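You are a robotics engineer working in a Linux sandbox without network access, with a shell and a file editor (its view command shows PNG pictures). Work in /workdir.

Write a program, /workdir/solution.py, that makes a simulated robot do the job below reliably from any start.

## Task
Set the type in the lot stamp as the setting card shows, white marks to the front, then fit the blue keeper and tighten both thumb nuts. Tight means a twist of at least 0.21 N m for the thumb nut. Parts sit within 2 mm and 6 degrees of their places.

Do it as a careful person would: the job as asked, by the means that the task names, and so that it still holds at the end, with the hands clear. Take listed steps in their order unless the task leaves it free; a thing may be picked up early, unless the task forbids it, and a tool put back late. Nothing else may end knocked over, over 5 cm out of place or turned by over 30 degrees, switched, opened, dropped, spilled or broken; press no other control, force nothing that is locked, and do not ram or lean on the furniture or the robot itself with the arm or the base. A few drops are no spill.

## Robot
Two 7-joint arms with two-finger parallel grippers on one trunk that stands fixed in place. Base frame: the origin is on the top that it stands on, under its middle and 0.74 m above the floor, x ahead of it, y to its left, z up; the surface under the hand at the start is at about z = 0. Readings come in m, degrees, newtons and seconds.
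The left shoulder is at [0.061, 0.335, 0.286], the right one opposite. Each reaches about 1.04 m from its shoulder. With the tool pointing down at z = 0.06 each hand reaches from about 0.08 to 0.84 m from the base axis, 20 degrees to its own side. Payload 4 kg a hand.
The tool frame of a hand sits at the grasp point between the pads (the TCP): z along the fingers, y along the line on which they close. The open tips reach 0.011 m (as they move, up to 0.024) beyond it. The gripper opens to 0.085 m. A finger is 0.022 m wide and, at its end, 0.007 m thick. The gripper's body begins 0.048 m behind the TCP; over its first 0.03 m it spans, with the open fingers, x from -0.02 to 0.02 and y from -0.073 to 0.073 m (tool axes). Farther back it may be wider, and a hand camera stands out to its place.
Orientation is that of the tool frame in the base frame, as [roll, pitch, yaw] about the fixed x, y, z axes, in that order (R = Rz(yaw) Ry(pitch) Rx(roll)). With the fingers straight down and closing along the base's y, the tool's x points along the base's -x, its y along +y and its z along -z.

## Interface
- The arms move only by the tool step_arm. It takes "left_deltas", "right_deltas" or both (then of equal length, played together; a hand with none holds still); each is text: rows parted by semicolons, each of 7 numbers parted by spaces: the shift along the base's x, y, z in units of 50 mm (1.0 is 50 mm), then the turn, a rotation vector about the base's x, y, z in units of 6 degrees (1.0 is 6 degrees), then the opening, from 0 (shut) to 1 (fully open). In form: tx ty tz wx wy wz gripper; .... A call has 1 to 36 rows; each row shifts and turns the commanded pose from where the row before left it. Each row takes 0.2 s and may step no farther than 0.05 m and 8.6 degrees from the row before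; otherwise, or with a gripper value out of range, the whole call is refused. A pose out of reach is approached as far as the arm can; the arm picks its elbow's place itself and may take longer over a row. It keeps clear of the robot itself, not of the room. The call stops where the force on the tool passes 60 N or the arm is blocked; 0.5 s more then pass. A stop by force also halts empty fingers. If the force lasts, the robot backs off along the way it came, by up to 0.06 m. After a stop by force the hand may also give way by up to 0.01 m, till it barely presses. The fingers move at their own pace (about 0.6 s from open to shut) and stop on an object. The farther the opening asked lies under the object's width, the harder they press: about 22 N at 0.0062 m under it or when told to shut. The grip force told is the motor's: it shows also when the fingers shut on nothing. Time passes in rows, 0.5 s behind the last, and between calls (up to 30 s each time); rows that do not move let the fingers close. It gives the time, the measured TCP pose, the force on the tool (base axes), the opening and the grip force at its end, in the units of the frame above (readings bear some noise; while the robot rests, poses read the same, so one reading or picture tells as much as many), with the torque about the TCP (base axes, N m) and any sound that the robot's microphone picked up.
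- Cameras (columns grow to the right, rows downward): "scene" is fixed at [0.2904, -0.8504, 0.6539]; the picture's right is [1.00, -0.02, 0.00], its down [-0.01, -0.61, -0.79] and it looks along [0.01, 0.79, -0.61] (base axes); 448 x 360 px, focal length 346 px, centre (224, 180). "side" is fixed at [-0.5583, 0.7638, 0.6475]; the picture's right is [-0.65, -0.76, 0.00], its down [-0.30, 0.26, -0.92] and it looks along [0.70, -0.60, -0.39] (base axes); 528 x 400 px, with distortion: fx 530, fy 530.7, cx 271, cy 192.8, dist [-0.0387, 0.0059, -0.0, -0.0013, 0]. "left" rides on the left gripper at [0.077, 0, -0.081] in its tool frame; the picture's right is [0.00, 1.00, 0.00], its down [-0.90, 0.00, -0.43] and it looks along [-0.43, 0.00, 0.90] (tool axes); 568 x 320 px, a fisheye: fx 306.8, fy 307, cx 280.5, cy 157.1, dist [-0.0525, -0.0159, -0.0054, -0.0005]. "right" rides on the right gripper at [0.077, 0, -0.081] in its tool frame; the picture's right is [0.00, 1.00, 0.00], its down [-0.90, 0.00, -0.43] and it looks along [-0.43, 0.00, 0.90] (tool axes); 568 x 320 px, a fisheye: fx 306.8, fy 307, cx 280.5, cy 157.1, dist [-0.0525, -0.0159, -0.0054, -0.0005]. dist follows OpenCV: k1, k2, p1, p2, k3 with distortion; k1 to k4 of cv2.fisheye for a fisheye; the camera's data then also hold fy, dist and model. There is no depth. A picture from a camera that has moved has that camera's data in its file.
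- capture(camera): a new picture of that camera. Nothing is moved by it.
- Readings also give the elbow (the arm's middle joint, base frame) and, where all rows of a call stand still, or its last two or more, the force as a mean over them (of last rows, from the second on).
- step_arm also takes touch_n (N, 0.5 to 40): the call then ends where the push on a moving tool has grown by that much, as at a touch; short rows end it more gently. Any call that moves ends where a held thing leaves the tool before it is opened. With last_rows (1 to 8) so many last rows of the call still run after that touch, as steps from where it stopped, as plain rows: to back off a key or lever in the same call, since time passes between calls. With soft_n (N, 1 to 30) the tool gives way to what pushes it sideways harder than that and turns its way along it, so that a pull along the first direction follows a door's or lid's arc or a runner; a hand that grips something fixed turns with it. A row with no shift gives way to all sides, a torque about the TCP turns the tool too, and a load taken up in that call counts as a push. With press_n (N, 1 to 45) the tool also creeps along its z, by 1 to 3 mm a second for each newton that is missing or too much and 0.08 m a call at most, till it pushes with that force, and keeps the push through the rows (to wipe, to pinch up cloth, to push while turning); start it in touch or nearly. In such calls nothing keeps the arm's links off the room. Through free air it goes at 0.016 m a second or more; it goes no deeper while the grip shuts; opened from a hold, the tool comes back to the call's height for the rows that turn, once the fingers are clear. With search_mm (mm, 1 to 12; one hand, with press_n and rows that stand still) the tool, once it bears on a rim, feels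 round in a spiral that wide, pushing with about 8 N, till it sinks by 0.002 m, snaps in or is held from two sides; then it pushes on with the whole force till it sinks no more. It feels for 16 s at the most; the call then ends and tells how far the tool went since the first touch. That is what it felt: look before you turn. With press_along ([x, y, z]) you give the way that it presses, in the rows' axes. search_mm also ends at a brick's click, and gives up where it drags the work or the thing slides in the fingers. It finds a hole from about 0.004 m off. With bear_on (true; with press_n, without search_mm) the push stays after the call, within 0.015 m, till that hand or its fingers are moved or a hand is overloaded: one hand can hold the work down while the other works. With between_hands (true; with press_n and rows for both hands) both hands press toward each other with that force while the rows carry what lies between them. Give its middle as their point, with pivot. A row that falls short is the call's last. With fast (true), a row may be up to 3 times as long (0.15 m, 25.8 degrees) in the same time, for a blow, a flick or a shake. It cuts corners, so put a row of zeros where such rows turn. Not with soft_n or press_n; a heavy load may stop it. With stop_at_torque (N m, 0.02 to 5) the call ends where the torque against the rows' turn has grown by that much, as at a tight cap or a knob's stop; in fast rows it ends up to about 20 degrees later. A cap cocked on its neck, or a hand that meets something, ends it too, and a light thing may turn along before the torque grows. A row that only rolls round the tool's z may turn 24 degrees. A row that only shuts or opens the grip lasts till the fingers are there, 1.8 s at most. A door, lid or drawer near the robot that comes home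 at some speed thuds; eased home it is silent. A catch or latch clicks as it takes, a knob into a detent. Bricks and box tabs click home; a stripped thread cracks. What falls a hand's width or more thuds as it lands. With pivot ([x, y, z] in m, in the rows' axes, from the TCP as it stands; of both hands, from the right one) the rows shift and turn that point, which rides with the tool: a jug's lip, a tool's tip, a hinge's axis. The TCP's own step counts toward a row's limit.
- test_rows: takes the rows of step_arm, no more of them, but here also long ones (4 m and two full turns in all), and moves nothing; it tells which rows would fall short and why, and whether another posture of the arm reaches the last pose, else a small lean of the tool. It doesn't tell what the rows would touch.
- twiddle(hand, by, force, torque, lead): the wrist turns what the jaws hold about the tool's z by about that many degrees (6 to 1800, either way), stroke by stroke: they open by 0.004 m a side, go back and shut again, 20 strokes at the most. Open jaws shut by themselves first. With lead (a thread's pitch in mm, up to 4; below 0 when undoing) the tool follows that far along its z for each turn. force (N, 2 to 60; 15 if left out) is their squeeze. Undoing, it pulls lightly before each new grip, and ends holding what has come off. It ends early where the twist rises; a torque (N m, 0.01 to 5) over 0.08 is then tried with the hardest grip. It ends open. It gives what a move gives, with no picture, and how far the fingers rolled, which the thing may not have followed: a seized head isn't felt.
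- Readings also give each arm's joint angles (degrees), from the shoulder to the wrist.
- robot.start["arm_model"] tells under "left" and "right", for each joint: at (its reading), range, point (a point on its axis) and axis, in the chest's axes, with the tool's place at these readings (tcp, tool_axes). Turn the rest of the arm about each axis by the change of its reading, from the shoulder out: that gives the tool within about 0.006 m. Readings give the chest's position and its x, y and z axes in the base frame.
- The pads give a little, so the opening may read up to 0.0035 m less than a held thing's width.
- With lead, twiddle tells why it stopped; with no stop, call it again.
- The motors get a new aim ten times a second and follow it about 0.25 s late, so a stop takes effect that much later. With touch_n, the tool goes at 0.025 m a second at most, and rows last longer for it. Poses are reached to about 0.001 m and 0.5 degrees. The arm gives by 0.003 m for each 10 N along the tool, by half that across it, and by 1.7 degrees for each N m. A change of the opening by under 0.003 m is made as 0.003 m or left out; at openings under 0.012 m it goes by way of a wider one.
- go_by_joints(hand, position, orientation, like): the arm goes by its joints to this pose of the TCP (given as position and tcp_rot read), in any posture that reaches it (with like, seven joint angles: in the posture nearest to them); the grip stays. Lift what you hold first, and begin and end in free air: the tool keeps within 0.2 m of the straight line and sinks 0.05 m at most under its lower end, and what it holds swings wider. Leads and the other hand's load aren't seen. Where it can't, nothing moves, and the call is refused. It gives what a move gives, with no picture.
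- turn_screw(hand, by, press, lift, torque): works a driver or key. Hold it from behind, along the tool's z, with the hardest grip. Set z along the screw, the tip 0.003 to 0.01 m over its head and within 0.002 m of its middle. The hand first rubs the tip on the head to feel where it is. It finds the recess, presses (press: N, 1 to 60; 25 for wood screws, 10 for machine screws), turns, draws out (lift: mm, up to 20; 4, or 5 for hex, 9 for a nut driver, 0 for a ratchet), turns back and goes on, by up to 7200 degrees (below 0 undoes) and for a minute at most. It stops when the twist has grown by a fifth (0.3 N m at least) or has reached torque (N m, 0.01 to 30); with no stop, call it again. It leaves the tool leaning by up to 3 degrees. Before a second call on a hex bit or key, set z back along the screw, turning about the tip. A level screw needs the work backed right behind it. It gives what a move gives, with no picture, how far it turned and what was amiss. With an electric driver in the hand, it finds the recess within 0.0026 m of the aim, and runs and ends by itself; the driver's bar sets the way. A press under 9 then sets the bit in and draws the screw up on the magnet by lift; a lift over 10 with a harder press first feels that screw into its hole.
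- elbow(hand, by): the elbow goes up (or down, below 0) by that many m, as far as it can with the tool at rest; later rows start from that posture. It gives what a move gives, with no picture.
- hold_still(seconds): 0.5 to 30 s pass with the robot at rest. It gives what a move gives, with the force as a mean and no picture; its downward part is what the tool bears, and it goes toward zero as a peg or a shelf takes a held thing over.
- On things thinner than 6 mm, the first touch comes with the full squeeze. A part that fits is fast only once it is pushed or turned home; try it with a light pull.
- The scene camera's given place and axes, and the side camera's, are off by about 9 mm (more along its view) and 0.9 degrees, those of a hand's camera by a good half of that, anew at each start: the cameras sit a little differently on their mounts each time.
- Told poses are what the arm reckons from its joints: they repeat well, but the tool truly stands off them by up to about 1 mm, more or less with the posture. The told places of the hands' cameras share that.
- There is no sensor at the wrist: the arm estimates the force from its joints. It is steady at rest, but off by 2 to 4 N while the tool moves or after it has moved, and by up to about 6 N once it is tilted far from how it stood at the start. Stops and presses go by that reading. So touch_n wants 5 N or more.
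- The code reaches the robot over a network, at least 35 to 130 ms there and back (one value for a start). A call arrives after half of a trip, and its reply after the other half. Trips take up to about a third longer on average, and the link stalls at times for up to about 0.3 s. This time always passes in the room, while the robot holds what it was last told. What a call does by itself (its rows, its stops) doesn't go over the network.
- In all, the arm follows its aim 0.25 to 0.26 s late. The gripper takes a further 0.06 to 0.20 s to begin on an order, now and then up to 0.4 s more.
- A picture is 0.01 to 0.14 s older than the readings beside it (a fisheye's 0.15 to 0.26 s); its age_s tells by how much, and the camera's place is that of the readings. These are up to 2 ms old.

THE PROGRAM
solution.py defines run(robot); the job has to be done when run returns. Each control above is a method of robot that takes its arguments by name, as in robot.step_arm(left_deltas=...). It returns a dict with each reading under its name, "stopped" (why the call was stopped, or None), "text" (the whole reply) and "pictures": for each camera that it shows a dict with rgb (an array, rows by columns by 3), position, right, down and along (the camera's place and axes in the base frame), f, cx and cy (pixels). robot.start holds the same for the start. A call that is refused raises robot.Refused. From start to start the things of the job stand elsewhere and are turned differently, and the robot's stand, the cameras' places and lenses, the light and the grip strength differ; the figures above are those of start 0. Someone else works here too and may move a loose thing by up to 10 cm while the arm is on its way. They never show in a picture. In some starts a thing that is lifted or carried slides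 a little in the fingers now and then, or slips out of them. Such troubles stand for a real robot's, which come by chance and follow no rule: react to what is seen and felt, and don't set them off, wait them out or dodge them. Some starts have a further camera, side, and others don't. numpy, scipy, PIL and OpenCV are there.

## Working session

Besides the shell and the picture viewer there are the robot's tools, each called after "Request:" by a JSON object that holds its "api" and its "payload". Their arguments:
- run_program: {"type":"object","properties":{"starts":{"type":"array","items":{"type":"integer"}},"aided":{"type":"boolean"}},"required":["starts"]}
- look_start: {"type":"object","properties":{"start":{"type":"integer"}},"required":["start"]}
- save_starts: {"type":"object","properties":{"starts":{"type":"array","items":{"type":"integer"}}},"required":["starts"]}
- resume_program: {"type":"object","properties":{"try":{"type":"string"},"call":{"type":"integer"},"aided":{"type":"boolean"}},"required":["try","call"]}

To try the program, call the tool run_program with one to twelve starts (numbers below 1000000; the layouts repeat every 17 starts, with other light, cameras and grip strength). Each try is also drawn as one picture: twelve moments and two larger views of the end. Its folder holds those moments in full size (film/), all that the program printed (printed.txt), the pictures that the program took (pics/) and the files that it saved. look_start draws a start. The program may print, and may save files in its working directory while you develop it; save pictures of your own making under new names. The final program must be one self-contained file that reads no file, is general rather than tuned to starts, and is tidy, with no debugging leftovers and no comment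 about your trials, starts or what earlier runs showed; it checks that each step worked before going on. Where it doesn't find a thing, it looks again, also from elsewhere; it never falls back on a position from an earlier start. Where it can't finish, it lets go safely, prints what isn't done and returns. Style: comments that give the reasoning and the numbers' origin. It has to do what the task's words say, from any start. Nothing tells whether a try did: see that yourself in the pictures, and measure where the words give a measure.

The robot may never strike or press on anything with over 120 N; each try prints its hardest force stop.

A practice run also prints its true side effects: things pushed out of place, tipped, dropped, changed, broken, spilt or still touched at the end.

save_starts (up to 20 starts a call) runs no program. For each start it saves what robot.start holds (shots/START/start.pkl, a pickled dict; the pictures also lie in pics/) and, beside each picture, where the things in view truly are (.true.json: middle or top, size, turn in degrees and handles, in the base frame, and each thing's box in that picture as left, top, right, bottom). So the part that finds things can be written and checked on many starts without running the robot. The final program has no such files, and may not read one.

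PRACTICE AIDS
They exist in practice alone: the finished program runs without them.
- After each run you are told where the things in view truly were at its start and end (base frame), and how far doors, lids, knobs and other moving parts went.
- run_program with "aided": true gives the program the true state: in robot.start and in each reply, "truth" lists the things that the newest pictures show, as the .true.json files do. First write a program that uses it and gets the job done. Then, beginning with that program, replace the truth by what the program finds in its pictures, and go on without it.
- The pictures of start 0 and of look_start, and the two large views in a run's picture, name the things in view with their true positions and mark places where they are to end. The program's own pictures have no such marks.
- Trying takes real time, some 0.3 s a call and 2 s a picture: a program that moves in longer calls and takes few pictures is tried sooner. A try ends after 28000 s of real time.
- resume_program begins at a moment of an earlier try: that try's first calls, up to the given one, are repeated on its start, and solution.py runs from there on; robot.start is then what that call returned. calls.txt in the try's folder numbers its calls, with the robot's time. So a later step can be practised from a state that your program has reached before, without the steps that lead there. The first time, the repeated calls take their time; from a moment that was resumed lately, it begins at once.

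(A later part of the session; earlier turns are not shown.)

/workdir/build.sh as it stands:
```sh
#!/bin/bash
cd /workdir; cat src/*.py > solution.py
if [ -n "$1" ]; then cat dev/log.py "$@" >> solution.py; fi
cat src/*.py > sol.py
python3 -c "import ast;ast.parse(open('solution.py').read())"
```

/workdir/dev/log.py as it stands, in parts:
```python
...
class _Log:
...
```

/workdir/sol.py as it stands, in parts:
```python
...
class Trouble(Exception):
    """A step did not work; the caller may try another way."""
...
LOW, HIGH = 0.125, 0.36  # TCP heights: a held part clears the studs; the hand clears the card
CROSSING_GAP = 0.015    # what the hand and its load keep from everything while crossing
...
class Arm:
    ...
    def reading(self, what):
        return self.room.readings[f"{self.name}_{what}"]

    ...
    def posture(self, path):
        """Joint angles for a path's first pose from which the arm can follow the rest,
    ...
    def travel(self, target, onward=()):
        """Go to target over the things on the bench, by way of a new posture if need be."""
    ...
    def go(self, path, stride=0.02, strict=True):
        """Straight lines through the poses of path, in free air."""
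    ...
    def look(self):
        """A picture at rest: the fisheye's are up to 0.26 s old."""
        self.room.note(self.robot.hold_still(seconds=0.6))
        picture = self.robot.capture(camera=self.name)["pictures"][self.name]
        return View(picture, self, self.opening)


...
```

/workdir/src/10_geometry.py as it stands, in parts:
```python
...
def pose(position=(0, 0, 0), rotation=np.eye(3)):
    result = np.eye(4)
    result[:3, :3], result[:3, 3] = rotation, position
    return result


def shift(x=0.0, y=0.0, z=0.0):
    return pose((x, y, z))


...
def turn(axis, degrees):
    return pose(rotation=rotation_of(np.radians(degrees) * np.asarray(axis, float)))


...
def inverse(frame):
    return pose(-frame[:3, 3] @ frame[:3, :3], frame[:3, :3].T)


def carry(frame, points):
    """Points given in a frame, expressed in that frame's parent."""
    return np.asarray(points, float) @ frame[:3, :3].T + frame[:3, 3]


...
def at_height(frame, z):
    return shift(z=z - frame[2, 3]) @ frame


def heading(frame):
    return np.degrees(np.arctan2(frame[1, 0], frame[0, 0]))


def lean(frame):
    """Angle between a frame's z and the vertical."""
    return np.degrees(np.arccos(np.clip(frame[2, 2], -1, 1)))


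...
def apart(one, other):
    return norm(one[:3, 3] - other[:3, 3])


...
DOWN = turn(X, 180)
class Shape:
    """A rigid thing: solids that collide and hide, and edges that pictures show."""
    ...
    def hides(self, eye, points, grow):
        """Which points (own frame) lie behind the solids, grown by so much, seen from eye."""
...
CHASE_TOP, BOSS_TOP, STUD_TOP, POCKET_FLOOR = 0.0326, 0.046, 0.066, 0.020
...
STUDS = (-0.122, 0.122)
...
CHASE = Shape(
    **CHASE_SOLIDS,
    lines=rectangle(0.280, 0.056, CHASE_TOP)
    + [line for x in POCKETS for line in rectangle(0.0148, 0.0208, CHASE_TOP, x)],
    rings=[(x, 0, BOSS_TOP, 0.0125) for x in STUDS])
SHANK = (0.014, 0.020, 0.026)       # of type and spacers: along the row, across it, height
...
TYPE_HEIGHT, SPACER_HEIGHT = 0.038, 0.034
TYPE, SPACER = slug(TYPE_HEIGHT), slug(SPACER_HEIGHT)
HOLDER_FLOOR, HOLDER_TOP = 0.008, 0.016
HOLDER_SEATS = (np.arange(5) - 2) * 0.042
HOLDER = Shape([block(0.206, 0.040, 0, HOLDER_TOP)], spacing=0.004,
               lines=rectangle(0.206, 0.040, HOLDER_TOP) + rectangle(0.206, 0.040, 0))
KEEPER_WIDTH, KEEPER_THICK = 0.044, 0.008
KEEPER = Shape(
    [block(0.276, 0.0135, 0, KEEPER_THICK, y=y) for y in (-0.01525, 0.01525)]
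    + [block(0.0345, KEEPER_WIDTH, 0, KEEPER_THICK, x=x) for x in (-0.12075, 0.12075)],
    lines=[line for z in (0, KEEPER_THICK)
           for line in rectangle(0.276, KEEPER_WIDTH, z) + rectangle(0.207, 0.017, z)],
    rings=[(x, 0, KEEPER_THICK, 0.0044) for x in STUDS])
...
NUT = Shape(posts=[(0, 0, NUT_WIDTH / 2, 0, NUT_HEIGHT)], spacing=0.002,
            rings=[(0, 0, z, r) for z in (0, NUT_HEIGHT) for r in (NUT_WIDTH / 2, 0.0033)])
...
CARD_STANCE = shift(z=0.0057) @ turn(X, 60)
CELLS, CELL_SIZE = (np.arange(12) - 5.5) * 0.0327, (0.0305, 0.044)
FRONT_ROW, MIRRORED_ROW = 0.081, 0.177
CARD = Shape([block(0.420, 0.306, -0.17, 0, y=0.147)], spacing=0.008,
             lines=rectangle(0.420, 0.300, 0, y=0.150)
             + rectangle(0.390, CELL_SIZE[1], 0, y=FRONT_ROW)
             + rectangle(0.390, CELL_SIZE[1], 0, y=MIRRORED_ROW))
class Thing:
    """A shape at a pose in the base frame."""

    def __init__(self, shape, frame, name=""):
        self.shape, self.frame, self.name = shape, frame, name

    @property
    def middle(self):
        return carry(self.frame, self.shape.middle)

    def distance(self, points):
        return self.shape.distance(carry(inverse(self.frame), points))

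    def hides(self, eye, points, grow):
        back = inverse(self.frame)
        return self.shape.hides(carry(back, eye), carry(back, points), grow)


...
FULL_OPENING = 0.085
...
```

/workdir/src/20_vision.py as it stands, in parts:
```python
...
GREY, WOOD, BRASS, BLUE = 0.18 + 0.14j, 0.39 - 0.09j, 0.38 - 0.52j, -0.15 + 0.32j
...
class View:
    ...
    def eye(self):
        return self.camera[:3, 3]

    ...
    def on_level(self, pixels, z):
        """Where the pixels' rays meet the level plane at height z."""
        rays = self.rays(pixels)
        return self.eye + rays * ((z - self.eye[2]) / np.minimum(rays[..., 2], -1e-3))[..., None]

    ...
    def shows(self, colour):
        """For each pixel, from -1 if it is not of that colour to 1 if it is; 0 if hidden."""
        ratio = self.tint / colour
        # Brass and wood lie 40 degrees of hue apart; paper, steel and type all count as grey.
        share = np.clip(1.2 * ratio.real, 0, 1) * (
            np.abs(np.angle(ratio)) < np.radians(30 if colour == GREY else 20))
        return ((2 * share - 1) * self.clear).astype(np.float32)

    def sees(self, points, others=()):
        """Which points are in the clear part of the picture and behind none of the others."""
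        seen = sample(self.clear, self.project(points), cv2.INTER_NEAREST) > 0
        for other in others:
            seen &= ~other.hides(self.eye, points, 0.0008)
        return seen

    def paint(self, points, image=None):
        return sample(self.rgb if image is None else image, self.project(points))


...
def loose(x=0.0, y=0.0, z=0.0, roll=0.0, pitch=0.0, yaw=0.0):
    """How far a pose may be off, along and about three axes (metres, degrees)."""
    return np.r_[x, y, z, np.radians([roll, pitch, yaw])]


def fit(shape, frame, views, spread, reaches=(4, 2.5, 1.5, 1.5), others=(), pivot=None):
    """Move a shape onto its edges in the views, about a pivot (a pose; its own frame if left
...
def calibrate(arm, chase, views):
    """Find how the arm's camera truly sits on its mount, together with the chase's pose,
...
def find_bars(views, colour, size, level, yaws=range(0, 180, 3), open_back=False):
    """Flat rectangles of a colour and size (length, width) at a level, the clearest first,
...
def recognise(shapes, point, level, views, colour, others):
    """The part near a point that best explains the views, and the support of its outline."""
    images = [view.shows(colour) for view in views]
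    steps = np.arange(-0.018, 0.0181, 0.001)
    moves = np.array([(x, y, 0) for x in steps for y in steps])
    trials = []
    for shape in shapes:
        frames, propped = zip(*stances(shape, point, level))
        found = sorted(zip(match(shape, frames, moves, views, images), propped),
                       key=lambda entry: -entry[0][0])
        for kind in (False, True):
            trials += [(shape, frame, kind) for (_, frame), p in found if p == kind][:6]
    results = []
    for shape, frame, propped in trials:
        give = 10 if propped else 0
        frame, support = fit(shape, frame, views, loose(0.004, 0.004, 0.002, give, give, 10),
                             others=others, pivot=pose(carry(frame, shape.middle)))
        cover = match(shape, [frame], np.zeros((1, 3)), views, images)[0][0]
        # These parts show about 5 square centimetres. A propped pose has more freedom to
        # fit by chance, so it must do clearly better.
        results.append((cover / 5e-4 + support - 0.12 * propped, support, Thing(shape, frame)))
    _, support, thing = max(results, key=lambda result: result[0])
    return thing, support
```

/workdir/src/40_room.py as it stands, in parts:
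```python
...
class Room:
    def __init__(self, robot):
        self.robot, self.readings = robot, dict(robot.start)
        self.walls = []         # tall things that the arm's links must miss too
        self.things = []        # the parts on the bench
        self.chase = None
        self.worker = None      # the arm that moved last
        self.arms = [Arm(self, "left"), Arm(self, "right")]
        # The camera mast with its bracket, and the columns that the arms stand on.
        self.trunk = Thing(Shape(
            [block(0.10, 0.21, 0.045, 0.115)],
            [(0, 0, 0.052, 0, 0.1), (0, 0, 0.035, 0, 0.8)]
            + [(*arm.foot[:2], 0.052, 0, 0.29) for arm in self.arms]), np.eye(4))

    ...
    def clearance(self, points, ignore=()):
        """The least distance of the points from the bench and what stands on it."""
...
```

View /tmp/a.png

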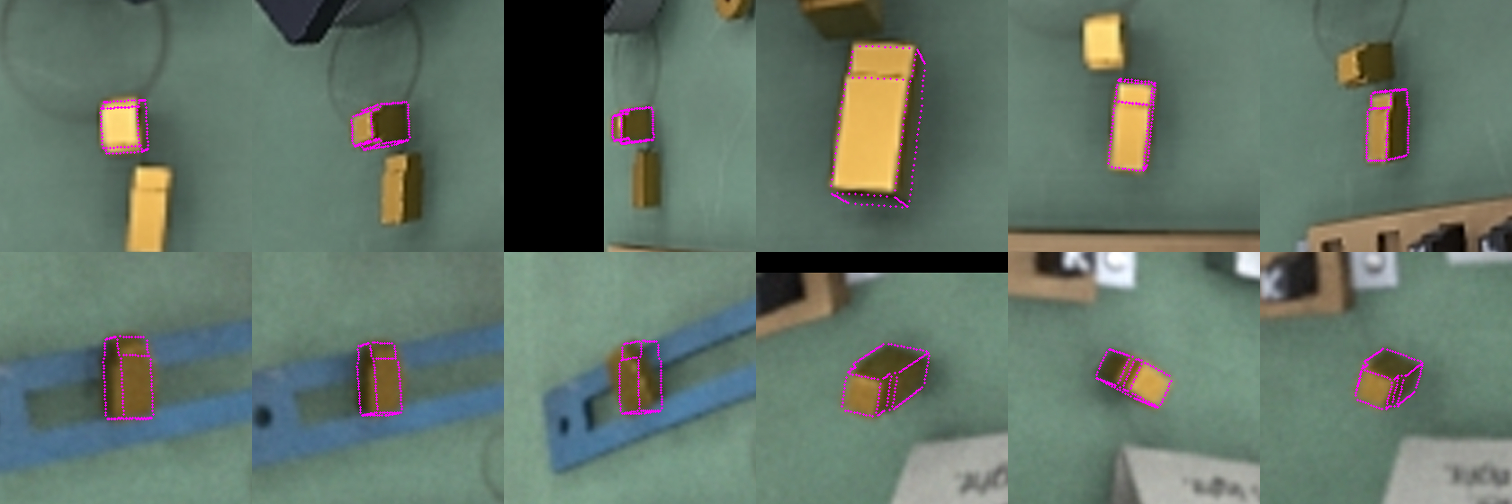

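```bash
cd /workdir
python3 - <<'EOF'
s=open('src/20_vision.py').read()
s=s.replace("loose(0.004, 0.004, 0.002, give, give, 10)","loose(0.004, 0.004, 0.0001 + 0.0002 * give, give, give, 10)")
s=s.replace('''        frame, support = fit(shape, frame, views, loose(0.004, 0.004, 0.0001 + 0.0002 * give, give, give, 10),
                             others=others, pivot=pose(carry(frame, shape.middle)))''','''        spread = loose(0.004, 0.004, 0.002, 10, 10, 10) if propped else loose(0.004, 0.004, yaw=10)
        frame, support = fit(shape, frame, views, spread, others=others,
                             pivot=pose(carry(frame, shape.middle)))''').replace("        give = 10 if propped else 0\n","")
s+='''

PRINT_STEP = 0.00025    # what a pixel measures in a straightened picture of a face


def straighten(view, face, width, height, step=PRINT_STEP, image=None):
    """A flat face (a frame, z out of it) as seen from straight in front."""
    across, up = (step * (np.arange(n) - (n - 1) / 2) for n in (round(width / step),
                                                                round(height / step)))
    grid = np.stack(np.meshgrid(across, -up, [0]), -1)[:, :, 0]
    return view.paint(carry(face, grid), image)


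def card_glyph(view, cell):
    """The white sign in one of the card's cells, cut to its bounds; None for a spacer's cell."""
    size = (CELL_SIZE[0] - 0.004, CELL_SIZE[1] - 0.008, 0.0004)
    if straighten(view, cell, *size, view.shows(BRASS)).mean() > 0:
        return None
    grey = straighten(view, cell, *size).mean(2)
    dark, bright = np.percentile(grey, (20, 98))
    grey = np.clip((grey - dark) / (bright - dark + 1e-6), 0, 1).astype(np.float32)
    count, labels, stats, _ = cv2.connectedComponentsWithStats((grey > 0.5).astype(np.uint8))
    if count < 2:
        raise Trouble("a cell of the card is blank")
    x, y, width, height, _ = stats[1 + stats[1:, 4].argmax()]
    return grey[y:y + height, x:x + width]


def resemblance(glyph, frame, views):
    """How well a piece of type at frame shows a sign, -1 to 1: as the white mark on its
    front and, mirrored, as its face. Each counts by how squarely and closely it is seen."""
    total, weights = 0.0, 1e-6
    for face, sign, height in ((shift(0, -SHANK[1] / 2, 0.019) @ turn(X, 90), glyph, 0.0100),
                               (shift(z=TYPE_HEIGHT + 0.001), glyph[:, ::-1], 0.0117)):
        face = frame @ face
        for view in views:
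            ray = view.eye - face[:3, 3]
            square = ray @ face[:3, 2] / norm(ray)
            if square < 0.3 or not view.sees(carry(face, 0.005 * np.array([X, -X, Y, -Y]))).all():
                continue
            patch = straighten(view, face, 0.0155, 0.017).mean(2).astype(np.float32)
            best = -1
            for stretch in (0.8, 0.9, 1.0, 1.1):
                rows = round(height / PRINT_STEP)
                columns = min(round(stretch * rows * sign.shape[1] / sign.shape[0]), 48)
                template = np.zeros((56, 50), np.float32)
                top, left = (56 - rows) // 2, (50 - columns) // 2
                template[top:top + rows, left:left + columns] = cv2.resize(sign, (columns, rows))
                template = cv2.GaussianBlur(template, (0, 0), 1.5)
                best = max(best, cv2.matchTemplate(patch, template, cv2.TM_CCOEFF_NORMED).max())
            weight = (square / norm(ray)) ** 2
            total, weights = total + weight * best, weights + weight
    return total / weights
'''
open('src/20_vision.py','w').write(s)
s=open('src/40_room.py').read()
s=s.replace('''        self.chase = None
''','''        self.chase = None
        self.fitted = {}        # the parts that are in the stamp, with their frames in its frame
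        self.overview = []      # pictures from high up
''').replace('''    @property
    def obstacles''','''    def move_chase(self, frame):
        """The chase stands loose, and what is fitted goes with it."""
        self.chase.frame = frame
        for part, local in self.fitted.items():
            part.frame = frame @ local

    @property
    def obstacles''')
open('src/40_room.py','w').write(s)
s=open('src/10_geometry.py').read()
s=s.replace('''        self.shape, self.frame, self.name = shape, frame, name
''','''        self.shape, self.frame, self.name = shape, frame, name
        self.glyph = None       # of a piece of type: its sign, as the card prints it
''')
open('src/10_geometry.py','w').write(s)
EOF
cat > src/50_survey.py <<'EOF'


# --------------------------------------------------------------------------
# Looking round
# --------------------------------------------------------------------------

FRONT, LEFT, RIGHT, BACK = -90, 180, 0, 90      # sides of the chase, as yaws in its frame
# From 0.44 m a picture takes in about 1 m along the bench and 0.4 m across it. The first
# four of these points (chase's frame) cover the bench; the rest see behind things.
STATIONS = [(0, 0.12), (-0.25, -0.08), (0, -0.2), (0.3, -0.08),
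            (0.35, 0.12), (-0.35, 0.12), (0.4, -0.25), (-0.4, -0.25)]
WALL = 0.33     # the bench's back wall is 0.36 m behind the chase's middle


def observe(room, point, distance, sides=(FRONT, RIGHT, LEFT, BACK), tilts=(20, 5), arms=None):
    """A picture of a point from that far off, with the camera on the first of these sides
    of the hand that an arm can manage; None if none can."""
    for arm in arms or sorted(room.arms, key=lambda arm: arm is not room.worker):
        for side, tilt in itertools.product(sides, tilts):
            attitude = turn(Z, heading(room.chase.frame) + side) @ DOWN @ turn(Y, tilt)
            # Aim 6 degrees off the picture's middle, away from the fingers.
            camera = attitude @ arm.mount @ turn(X, 6)
            tool = shift(*(point - camera[:3, 3] - distance * camera[:3, 2])) @ attitude
            if (tool[2, 3] < LOW - 0.02 or arm.clearance([tool], FULL_OPENING) < CROSSING_GAP
                    or arm.posture([tool]) is None):
                continue
            try:
                arm.grip = FULL_OPENING
                arm.travel(tool)
            except Trouble:
                continue
            return arm.look()
    return None


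def look_down(room, point, sides=(FRONT, RIGHT, LEFT, BACK)):
    view = observe(room, point * (1, 1, 0), 0.44, sides)
    room.overview += [view] if view else []


def search(room, what, finder, stations=STATIONS[4:] + STATIONS):
    """What finder makes of the overview; while that is nothing, add to the overview."""
    for index, station in enumerate([*stations, None]):
        found = finder(room.overview) if room.overview else None
        if found:
            return found
        if station is not None:
            sides = (FRONT, RIGHT, LEFT, BACK) if index < 4 else (RIGHT, LEFT, BACK, FRONT)
            look_down(room, carry(room.chase.frame, (*station, 0)), sides)
    raise Trouble(f"cannot find {what}")


def find_chase(room):
    """Till the chase is found nothing is known of the room, so the hands look from over
    their own places: raised, then tilted and turned about the wrist."""
    for arm in room.arms:
        arm.go([at_height(arm.tool, max(HIGH, arm.tool[2, 3]))], stride=0.04, strict=False)
    views = {arm: [] for arm in room.arms}
    for step in (np.eye(4), turn(Y, 25), turn(Y, -25) @ turn(Z, 60), turn(Z, -120)):
        for arm in room.arms:
            arm.go([arm.tool @ shift(z=-0.31) @ step @ shift(z=0.31)], stride=0.04, strict=False)
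            views[arm].append(arm.look())
            # The whole chase gives a contrast over 0.8, parts of the card up to 0.6.
            for contrast, frame in find_bars(views[arm], GREY, (0.280, 0.056), CHASE_TOP)[:1]:
                if contrast > 0.75:
                    # Its front is the side that faces the robot.
                    frame = frame @ turn(Z, 180 * (frame[:3, 1] @ frame[:3, 3] < 0))
                    room.chase = Thing(CHASE, frame, "chase")
                    room.things.append(room.chase)
                    return
    raise Trouble("cannot find the chase")


def find_card(room):
    """By the strip of paper along its lower edge, which has the mat in front of it."""
    yaws = [heading(room.chase.frame) + change for change in range(-30, 31, 2)]

    def finder(views):
        bars = find_bars(views, GREY, (0.420, 0.024), 0.006, yaws, open_back=True)
        return [frame for contrast, frame in bars if contrast > 0.78]

    frame = search(room, "the setting card", finder)[0] @ shift(y=-0.012) @ CARD_STANCE
    frame, _ = fit(CARD, frame, room.overview, loose(0.01, 0.01, 0.01, 1, 1, 1), (6, 4, 2))
    return Thing(CARD, frame, "card")


def calibrate_camera(room, arm):
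    """Views of the empty chase from three sides; tells whether they made sense."""
    views = [view for view in room.overview if view.arm is arm]
    point = carry(room.chase.frame, (0, 0, CHASE_TOP))
    for side, distances in ((LEFT, (0.26, 0.33)), (FRONT, (0.22, 0.30)), (RIGHT, (0.22, 0.30))):
        looks = (observe(room, point, distance, (side,), (0, 15), [arm]) for distance in distances)
        views += itertools.islice(filter(None, looks), 1)
    if len(views) < 2:
        return False
    frame, support = calibrate(arm, room.chase.frame, views)
    if support < 0.6:
        arm.mount_error = np.eye(4)
        return False
    arm.mount_doubt = 0.0012
    room.move_chase(frame)
    return True


def read_card(room, card):
    """The sign for each pocket, from the card's row "from the front"; None for a spacer."""
    middle = carry(card.frame, (0, FRONT_ROW + 0.04, 0))
    for distance, tilts in ((0.30, (-15, 0)), (0.36, (0, 15)), (0.42, (-10, 15))):
        view = observe(room, middle, distance, (FRONT,), tilts)
        if view is None:
            continue
        frame, support = fit(CARD, card.frame, [view], loose(0.01, 0.01, 0.01, 2, 2, 2),
                             (8, 5, 3, 1.5))
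        ends = [(x, FRONT_ROW + y, 0) for x in CELLS for y in (-0.018, 0.018)]
        if support > 0.7 and view.sees(carry(frame, ends)).all():
            card.frame = frame
            return [card_glyph(view, frame @ shift(x, FRONT_ROW)) for x in CELLS]
    raise Trouble("cannot read the setting card")


def find_holders(room):
    """Add the wooden holders that the overview shows and that are not yet known."""
    holders = []
    for contrast, frame in find_bars(room.overview, WOOD, (0.206, 0.040), HOLDER_TOP):
        known = any(thing.shape is HOLDER and apart(thing.frame, frame) < 0.05
                    for thing in room.things)
        # A holder with its type gives over 0.65, a wooden bench's edge about 0.4.
        if contrast > 0.55 and not known:
            frame = frame @ turn(Z, 180 * (frame[:3, 0] @ room.chase.frame[:3, 0] < 0))
            frame, _ = fit(HOLDER, frame, room.overview, loose(0.005, 0.005, yaw=2), (4, 2, 1.5))
            holders.append(Thing(HOLDER, frame, "holder"))
    room.things += holders
    return holders


def type_in(room, holder):
    """The pieces that stand in a holder, each with the pictures that show it."""
    point = carry(holder.frame, (0, 0, 0.035))
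    # A slanting view from the front shows the marks, a steep one the faces.
    looks = [observe(room, point, 0.19, (FRONT,), (-25, -12)),
             observe(room, point, 0.21, (FRONT, RIGHT, LEFT), (12, 0))]
    views = list(filter(None, looks)) or room.overview
    pieces = []
    for x in HOLDER_SEATS:
        frame = holder.frame @ shift(x, 0, HOLDER_FLOOR)
        core = carry(frame, [(a, b, 0.032) for a in (-0.003, 0.003) for b in (-0.003, 0.003)])
        if np.mean([view.paint(core, view.shows(GREY)) for view in views]) > 0:
            frame, _ = fit(TYPE, frame, views, loose(0.002, 0.002, yaw=2), others=[holder])
            pieces.append(Thing(TYPE, frame))
    room.things += pieces
    return [(piece, views) for piece in pieces]


def find_type(room, glyphs):
    """The piece of type for each of the signs: the best pairing over all the pieces."""
    pieces = []

    def finder(_):
        for holder in find_holders(room):
            pieces.extend(type_in(room, holder))
        if len(pieces) < len(glyphs):
            return None
        scores = np.array([[[resemblance(glyph, piece.frame @ turn(Z, way), views)
                             for way in (0, 180)] for piece, views in pieces] for glyph in glyphs])
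        signs, chosen = linear_sum_assignment(scores.max(2), maximize=True)
        if scores.max(2)[signs, chosen].min() < 0.5:
            return None
        for sign, index in zip(signs, chosen):
            piece = pieces[index][0]
            piece.glyph = glyphs[sign]
            piece.frame = piece.frame @ turn(Z, 180 * scores[sign, index].argmax())
        return [pieces[index][0] for index in chosen]

    return search(room, "all the type that the card asks for", finder)


def find_keeper(room, stations=STATIONS[4:] + STATIONS):
    def finder(views):
        # Its slot shows the mat, so the whole keeper gives a contrast of only 0.67.
        for contrast, frame in find_bars(views, BLUE, (0.276, KEEPER_WIDTH), KEEPER_THICK)[:1]:
            frame, support = fit(KEEPER, frame, views, loose(0.005, 0.005, yaw=3), (4, 2, 1.5))
            if contrast > 0.5 and support > 0.5:
                return [frame]
        return None

    return search(room, "the keeper", finder, stations)[0]


def sightings(room, views, colour, known):
    """Places of small patches of a colour on the mat that none of the known things explains,
    the most closely seen first."""
    found = []
    for view in views:
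        mask = view.shows(colour) > 0
        rows, columns = np.nonzero(mask)
        ground = view.on_level(np.column_stack([columns, rows]), 0)
        for thing in [room.trunk, *room.walls, *known]:
            hidden = thing.hides(view.eye, ground, 0.004)
            mask[rows[hidden], columns[hidden]] = False
        _, labels, stats, centres = cv2.connectedComponentsWithStats(mask.astype(np.uint8))
        for label, point in list(enumerate(view.on_level(centres, 0.012)))[1:]:
            distance = norm(point - view.eye)
            # A part shows 3 to 10 square centimetres, less when partly hidden.
            if not 1e-4 < stats[label, 4] * (distance / view.focal[0]) ** 2 < 22e-4:
                continue
            patch = (labels == label).astype(np.uint8)
            ring = cv2.dilate(patch, np.ones((13, 13))) > cv2.dilate(patch, np.ones((5, 5)))
            if (np.abs(view.tint[ring]) < 0.07).mean() > 0.2:
                found.append((distance, point))
    return [point for _, point in sorted(found, key=lambda entry: entry[0])]


def study(room, shapes, point, colour):
    """The part at a point, from close pictures of two or more sides, and those pictures."""
    others = [thing for thing in room.obstacles if thing.distance(point) < 0.15]
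    views, thing, support = [], None, 0
    for distance, side in itertools.product((0.22, 0.32), (RIGHT, FRONT, LEFT, BACK)):
        view = observe(room, point, distance, (side,), (0, 15, -15, 35))
        if view is None or not view.sees(point[None] + 0.004 * Z, others).all():
            continue
        views.append(view)
        if len(views) > 1:
            thing, support = recognise(shapes, point, 0, views, colour, others)
            # A part that leans on something takes a third view.
            if len(views) == 4 or support > 0.7 and (lean(thing.frame) < 1 or len(views) == 3):
                break
    return (thing if support > 0.55 else None), views


def find_brass(room, spacers, nuts):
    """Add the brass parts that lie about, till there are so many spacers and nuts."""
    tried = []

    def finder(views):
        while True:
            brass = [thing for thing in room.things if thing.shape in (SPACER, NUT)]
            places = [point for point in sightings(room, views, BRASS, brass)
                      if all(norm(point - other) > 0.015 for other in tried)]
            kinds = [thing.shape for thing in brass]
            if kinds.count(SPACER) >= spacers and kinds.count(NUT) >= nuts:
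                return brass
            if not places:
                return None
            tried.append(places[0])
            thing, _ = study(room, (SPACER, NUT), places[0], BRASS)
            if thing and all(norm(thing.middle - other.middle) > 0.01 for other in brass):
                room.things.append(thing)

    return search(room, "the spacers and the thumb nuts", finder)


def survey(room):
    """Find everything. Gives what goes into each pocket (None for a spacer) and the keeper."""
    find_chase(room)
    chase = room.chase.frame
    wall = Thing(Shape([((-2, WALL, 0), (2, 1, 2))]), chase, "wall")
    # Till the card is found, keep above its 0.27 m wherever it may stand.
    room.walls = [wall, Thing(Shape([((-0.45, 0.08, 0), (0.45, WALL, 0.28))]), chase)]
    main = room.worker = min(room.arms, key=lambda arm: norm(arm.foot - carry(chase, 0.05 * X)))
    for station in STATIONS[:4]:
        look_down(room, carry(chase, (*station, 0)))
    card = find_card(room)
    room.walls = [wall, card]

    for arm in sorted(room.arms, key=lambda arm: arm is main):
        if not (calibrate_camera(room, arm) or calibrate_camera(room, arm)):
            raise Trouble(f"the {arm.name} camera's pictures do not fit the chase")
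    glyphs = read_card(room, card)
    keeper = Thing(KEEPER, find_keeper(room), "keeper")
    room.things.append(keeper)
    pieces = iter(find_type(room, [glyph for glyph in glyphs if glyph is not None]))
    row = [None if glyph is None else next(pieces) for glyph in glyphs]
    find_brass(room, row.count(None), len(STUDS))
    return row, keeper
EOF
cat > dev/trace.py <<'EOF'

import time as _time
_R=[None]
def _t(): return '%6.1f #%d'%(_R[0].readings['time'],_R[0].robot.n)
def _c(F):
    F=inverse(_R[0].chase.frame)@F; return '(%.1f %.1f %.1f|%.1f %.1f)'%(*(F[:3,3]*1000),heading(F),lean(F))
def _nm(s): return [k for k,v in globals().items() if v is s and k.isupper()][0]
def _wrap(name,show):
    f=globals()[name]
    def g(*a,**k):
        try: r=f(*a,**k)
        except Trouble as e: print(_t(),name,'TROUBLE',e); raise
        s=show(r,*a,**k)
        if s is not None: print(_t(),name,s)
        return r
    globals()[name]=g
_wrap('find_chase',lambda r,room:(room.chase.frame[:2,3].round(3),round(heading(room.chase.frame))))
_wrap('calibrate',lambda r,arm,c,v:'%s n=%d sup %.2f %s'%(arm.name,len(v),r[1],(arm.mount_error[:3,3]*1000).round(1)))
_wrap('recognise',lambda r,sh,p,l,v,*a:'%s n=%d %.2f %s'%(_nm(r[0].shape),len(v),r[1],_c(r[0].frame)))
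_wrap('look_down',lambda r,room,p,*a:carry(inverse(room.chase.frame),p).round(2))
_wrap('find_keeper',lambda r,*a:_c(r))
_lsa=linear_sum_assignment
def linear_sum_assignment(S,maximize):
    a,b=_lsa(S,maximize=maximize); tot=S[a,b].sum(); m=[]
    for i,j in zip(a,b):
        S2=S.copy(); S2[i,j]=-9; x,y=_lsa(S2,maximize=True); m.append(tot-S2[x,y].sum())
    print(_t(),'scores',S[a,b].round(2),'margins',np.round(m,2)); return a,b
_Room=Room
def Room(robot):
    _R[0]=_Room(robot); return _R[0]
_cp=Arm.change_posture
def _cp2(s,*a): print(_t(),'change_posture',s.name,s.reading('joint angles')); return _cp(s,*a)
Arm.change_posture=_cp2
def _seat_name(p):
    x,y=carry(inverse(_R[0].chase.frame),p.frame[:3,3])[:2]
    try: return ('KPR??'[round((x-.216)/.042)] if x>0 else ('12345' if y<-.03 else '7CFGJ')[round((x+.384)/.042)])
    except IndexError: return '?'
_wrap('survey',lambda r,room:''.join('_' if p is None else _seat_name(p)+('' if p.frame[:3,0]@room.chase.frame[:3,0]>0 else '!') for p in r[0]))
EOF
cat > dev/only_survey.py <<'EOF'
def run(robot):
    room=Room(_Log(robot)); survey(room)
EOF
./build.sh dev/trace.py dev/only_survey.py
```

```text
(no output)
```

Request:
{"api": "run_program", "payload": {"starts": [11,10,9], "aided": true}}

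```text
start 11: the program ran to its end; ended at 268 s after 149 calls; force stops 0; side effects: none; picture: runs/011_start11/film.png
truly, at the start (base frame, m): letter p type middle [0.405, -0.388, 0.027], turned -90.0 degrees; figure seven type middle [0.405, 0.254, 0.027], turned -90.0 degrees; brass spacer middle [0.263, -0.245, 0.014], turned -168.0 degrees; figure two type middle [0.295, 0.212, 0.027], turned -90.0 degrees; figure five type middle [0.295, 0.086, 0.027], turned -90.0 degrees; figure four type middle [0.295, 0.128, 0.027], turned -90.0 degrees; figure three type middle [0.295, 0.17, 0.027], turned -90.0 degrees; brass spacer middle [0.455, -0.308, 0.017], turned -28.0 degrees; letter g type middle [0.405, 0.128, 0.027], turned -90.0 degrees; letter r type middle [0.405, -0.43, 0.027], turned -90.0 degrees; letter k type middle [0.405, -0.346, 0.027], turned -90.0 degrees; figure one type middle [0.295, 0.254, 0.027], turned -90.0 degrees; keeper plate middle [0.257, -0.187, 0.004], turned -78.0 degrees; thumb nut middle [0.171, -0.244, 0.008], turned -98.0 degrees; thumb nut middle [0.207, -0.431, 0.008], turned -86.0 degrees; setting card middle [0.589, -0.101, 0.133], turned -92.0 degrees
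truly, at the end (base frame, m): letter p type middle [0.405, -0.388, 0.027], turned -90.0 degrees; figure seven type middle [0.405, 0.254, 0.027], turned -90.0 degrees; brass spacer middle [0.263, -0.245, 0.014], turned -168.0 degrees; figure two type middle [0.295, 0.212, 0.027], turned -90.0 degrees; figure five type middle [0.295, 0.086, 0.027], turned -90.0 degrees; figure four type middle [0.295, 0.128, 0.027], turned -90.0 degrees; figure three type middle [0.295, 0.17, 0.027], turned -90.0 degrees; brass spacer middle [0.455, -0.308, 0.017], turned -28.0 degrees; letter g type middle [0.405, 0.128, 0.027], turned -90.0 degrees; letter r type middle [0.405, -0.43, 0.027], turned -90.0 degrees; letter k type middle [0.405, -0.346, 0.027], turned -90.0 degrees; figure one type middle [0.295, 0.254, 0.027], turned -90.0 degrees; keeper plate middle [0.257, -0.187, 0.004], turned -78.0 degrees; thumb nut middle [0.171, -0.244, 0.008], turned -98.0 degrees; thumb nut middle [0.207, -0.431, 0.008], turned -86.0 degrees; type chase middle [0.375, -0.13, 0.033], turned -90.0 degrees
  10.0 #12 find_chase (array([ 0.372, -0.128]), -90)
  15.3 #15 change_posture right [4.2, 22.5, 38.8, 72.4, -13.9, 89.6, -147.5]
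  34.2 #23 look_down [0.   0.12 0.  ]
  41.6 #30 look_down [-0.25 -0.08  0.  ]
  45.1 #34 look_down [ 0.  -0.2  0. ]
  45.1 #34 change_posture right [31.3, 4.1, -6.3, 100.3, -11.5, 91.6, 144.0]
  70.2 #41 look_down [ 0.3  -0.08  0.  ]
  96.5 #56 calibrate left n=3 sup 0.93 [-3.6  1.3  3.5]
 127.5 #72 calibrate right n=7 sup 0.93 [ 0.3 -0.4 -3.7]
 132.6 #76 find_keeper (57.1 -117.8 -0.1|-167.8 0.0)
 145.3 #87 change_posture right [3.0, 30.9, 23.6, 100.5, -9.2, 62.6, -156.4]
 177.1 #108 scores [0.85 0.92 0.79 0.89 0.9  0.87 0.87 0.88 0.92 0.89] margins [0.06 0.2  0.09 0.14 0.22 0.19 0.22 0.22 0.2  0.08]
 193.5 #116 recognise NUT n=2 0.77 (301.0 -167.6 -0.1|89.1 0.0)
 213.4 #125 recognise NUT n=2 0.83 (113.6 -204.0 -0.1|90.8 0.0)
 224.1 #133 recognise SPACER n=2 0.92 (112.4 -98.4 5.3|-75.5 57.4)
 224.1 #133 change_posture right [141.0, -57.5, 71.0, 140.4, 54.9, 76.0, 77.1]
 253.4 #141 recognise SPACER n=3 0.89 (112.3 -98.2 4.5|-74.7 57.4)
 267.7 #149 recognise SPACER n=2 0.88 (178.5 80.3 -0.1|-118.3 0.0)
 267.7 #149 survey 1KRG_3452_7P

start 10: the program ran to its end; ended at 280 s after 155 calls; force stops 5, the hardest at 60 N; side effects: none; picture: runs/011_start10/film.png
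truly, at the start (base frame, m): letter p type middle [0.224, -0.066, 0.027], turned -135.0 degrees; figure seven type middle [0.678, 0.388, 0.027], turned -135.0 degrees; brass spacer middle [0.09, -0.063, 0.017], turned -131.0 degrees; figure two type middle [0.571, 0.436, 0.027], turned -135.0 degrees; figure five type middle [0.482, 0.347, 0.027], turned -135.0 degrees; figure four type middle [0.511, 0.377, 0.027], turned -135.0 degrees; figure three type middle [0.541, 0.406, 0.027], turned -135.0 degrees; brass spacer middle [0.12, -0.08, 0.01], turned 40.0 degrees; letter g type middle [0.589, 0.299, 0.027], turned -135.0 degrees; letter r type middle [0.194, -0.096, 0.027], turned -135.0 degrees; letter k type middle [0.254, -0.036, 0.027], turned -135.0 degrees; figure one type middle [0.6, 0.466, 0.027], turned -135.0 degrees; keeper plate middle [0.268, 0.386, 0.004], turned 9.0 degrees; thumb nut middle [0.211, 0.074, 0.008], turned -155.0 degrees; thumb nut middle [0.123, 0.069, 0.008], turned 55.0 degrees; setting card middle [0.49, -0.034, 0.133], turned -131.0 degrees
truly, at the end (base frame, m): letter p type middle [0.224, -0.066, 0.027], turned -135.0 degrees; figure seven type middle [0.678, 0.388, 0.027], turned -135.0 degrees; brass spacer middle [0.09, -0.063, 0.017], turned -131.0 degrees; figure two type middle [0.571, 0.436, 0.027], turned -135.0 degrees; figure five type middle [0.482, 0.347, 0.027], turned -135.0 degrees; figure four type middle [0.511, 0.377, 0.027], turned -135.0 degrees; figure three type middle [0.541, 0.406, 0.027], turned -135.0 degrees; brass spacer middle [0.12, -0.08, 0.01], turned 40.0 degrees; letter g type middle [0.589, 0.299, 0.027], turned -135.0 degrees; letter r type middle [0.194, -0.096, 0.027], turned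 -135.0 degrees; letter k type middle [0.254, -0.036, 0.027], turned -135.0 degrees; figure one type middle [0.6, 0.466, 0.027], turned -135.0 degrees; keeper plate middle [0.268, 0.386, 0.004], turned 9.0 degrees; thumb nut middle [0.211, 0.074, 0.008], turned -155.0 degrees; thumb nut middle [0.123, 0.069, 0.008], turned 55.0 degrees; type chase middle [0.385, 0.138, 0.033], turned -135.0 degrees
   6.5 #8 find_chase (array([0.384, 0.136]), -135)
  16.2 #14 look_down [0.   0.12 0.  ]
  28.1 #20 look_down [-0.25 -0.08  0.  ]
  31.6 #24 look_down [ 0.  -0.2  0. ]
  31.6 #24 change_posture left [36.7, 3.5, 8.2, 100.7, 5.3, 94.8, -164.0]
  56.2 #31 look_down [ 0.3  -0.08  0.  ]
  65.2 #33 change_posture right [5.6, -31.9, 91.5, 84.8, 31.9, 93.8, 96.1]
  72.3 #40 change_posture right [14.4, -27.5, 81.8, 91.6, 17.8, 98.6, 79.2]
  76.4 #42 change_posture right [11.3, -29.1, 76.4, 94.9, 17.0, 95.3, 74.9]
  80.5 #44 change_posture right [8.0, -30.9, 71.1, 98.3, 14.7, 91.3, 70.1]
  84.4 #46 change_posture right [5.3, -30.4, 67.1, 100.7, 14.5, 89.0, 66.1]
  89.3 #49 change_posture right [6.2, -28.0, 56.5, 100.4, 15.9, 95.2, 70.5]
  93.7 #51 change_posture right [17.1, -23.6, 39.5, 103.3, 18.1, 99.6, 64.2]
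 108.8 #62 calibrate right n=2 sup 0.97 [ 2.5  1.5 -3.7]
 150.6 #78 calibrate left n=7 sup 0.96 [ 0.6  3.2 -7. ]
 158.9 #82 find_keeper (-92.5 -259.7 -0.1|143.6 0.0)
 212.4 #117 scores [0.84 0.91 0.83 0.91 0.9  0.86 0.9  0.88 0.94 0.9 ] margins [0.06 0.21 0.12 0.13 0.27 0.22 0.22 0.29 0.28 0.08]
 232.0 #126 recognise SPACER n=2 0.78 (350.4 -66.9 -0.1|178.6 0.0)
 243.1 #134 recognise SPACER n=2 0.82 (342.8 -16.8 9.9|-5.4 90.0)
 255.1 #139 recognise SPACER n=3 0.84 (343.0 -16.8 9.9|-5.5 90.0)
 269.1 #147 recognise NUT n=2 0.83 (234.3 -136.5 -0.1|136.4 0.0)
 280.1 #155 recognise NUT n=2 0.79 (168.2 -77.6 -0.1|132.2 0.0)
 280.1 #155 survey 1KRG_3452_7P

start 9: the program ran to its end; ended at 259 s after 138 calls; force stops 0; side effects: none; picture: runs/011_start9/film.png
truly, at the start (base frame, m): letter p type middle [0.405, -0.238, 0.027], turned -90.0 degrees; figure seven type middle [0.405, 0.404, 0.027], turned -90.0 degrees; brass spacer middle [0.443, 0.013, 0.017], turned 113.0 degrees; figure two type middle [0.295, 0.362, 0.027], turned -90.0 degrees; figure five type middle [0.295, 0.236, 0.027], turned -90.0 degrees; figure four type middle [0.295, 0.278, 0.027], turned -90.0 degrees; figure three type middle [0.295, 0.32, 0.027], turned -90.0 degrees; brass spacer middle [0.284, -0.151, 0.017], turned 125.0 degrees; letter g type middle [0.405, 0.278, 0.027], turned -90.0 degrees; letter r type middle [0.405, -0.28, 0.027], turned -90.0 degrees; letter k type middle [0.405, -0.196, 0.027], turned -90.0 degrees; figure one type middle [0.295, 0.404, 0.027], turned -90.0 degrees; keeper plate middle [0.207, 0.044, 0.004], turned -70.0 degrees; thumb nut middle [0.234, -0.19, 0.008], turned -114.0 degrees; thumb nut middle [0.264, -0.269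, 0.008], turned -61.0 degrees; setting card middle [0.619, -0.093, 0.133], turned -94.0 degrees
truly, at the end (base frame, m): letter p type middle [0.405, -0.238, 0.027], turned -90.0 degrees; figure seven type middle [0.405, 0.404, 0.027], turned -90.0 degrees; brass spacer middle [0.443, 0.013, 0.017], turned 113.0 degrees; figure two type middle [0.295, 0.362, 0.027], turned -90.0 degrees; figure five type middle [0.295, 0.236, 0.027], turned -90.0 degrees; figure four type middle [0.295, 0.278, 0.027], turned -90.0 degrees; figure three type middle [0.295, 0.32, 0.027], turned -90.0 degrees; brass spacer middle [0.284, -0.151, 0.017], turned 125.0 degrees; letter g type middle [0.405, 0.278, 0.027], turned -90.0 degrees; letter r type middle [0.405, -0.28, 0.027], turned -90.0 degrees; letter k type middle [0.405, -0.196, 0.027], turned -90.0 degrees; figure one type middle [0.295, 0.404, 0.027], turned -90.0 degrees; keeper plate middle [0.207, 0.044, 0.004], turned -70.0 degrees; thumb nut middle [0.234, -0.19, 0.008], turned -114.0 degrees; thumb nut middle [0.264, -0.269, 0.008], turned -61.0 degrees; type chase middle [0.375, 0.02, 0.033], turned -90.0 degrees
   3.9 #5 find_chase (array([0.372, 0.016]), -90)
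  10.2 #11 look_down [0.   0.12 0.  ]
  21.3 #16 look_down [-0.25 -0.08  0.  ]
  32.2 #21 look_down [ 0.  -0.2  0. ]
  36.0 #25 look_down [ 0.3  -0.08  0.  ]
  72.7 #42 calibrate left n=3 sup 0.90 [-2.2  0.2  7.7]
 100.1 #57 calibrate right n=7 sup 0.94 [ 1.7  0.5 -2.9]
 111.9 #63 find_keeper (-24.4 -167.7 0.1|-159.7 0.0)
 129.4 #78 change_posture right [70.8, 62.6, -10.7, 41.4, 35.5, 73.0, 94.8]
 150.4 #93 scores [0.8  0.91 0.83 0.91 0.88 0.86 0.91 0.85 0.86 0.94] margins [0.02 0.21 0.11 0.14 0.23 0.18 0.23 0.26 0.16 0.09]
 173.5 #103 recognise SPACER n=2 0.90 (7.1 68.1 0.1|-157.5 0.0)
 196.4 #113 recognise NUT n=2 0.84 (210.3 -141.0 0.1|86.9 0.0)
 213.2 #122 recognise SPACER n=2 0.85 (170.7 -90.9 0.1|-146.2 0.0)
 216.3 #123 change_posture right [94.3, 26.6, 75.4, 130.5, -35.9, 48.2, -174.8]
 258.6 #138 recognise NUT n=2 0.90 (289.3 -110.9 0.1|81.0 0.0)
 258.6 #138 survey 1KRG_3452_7P
```

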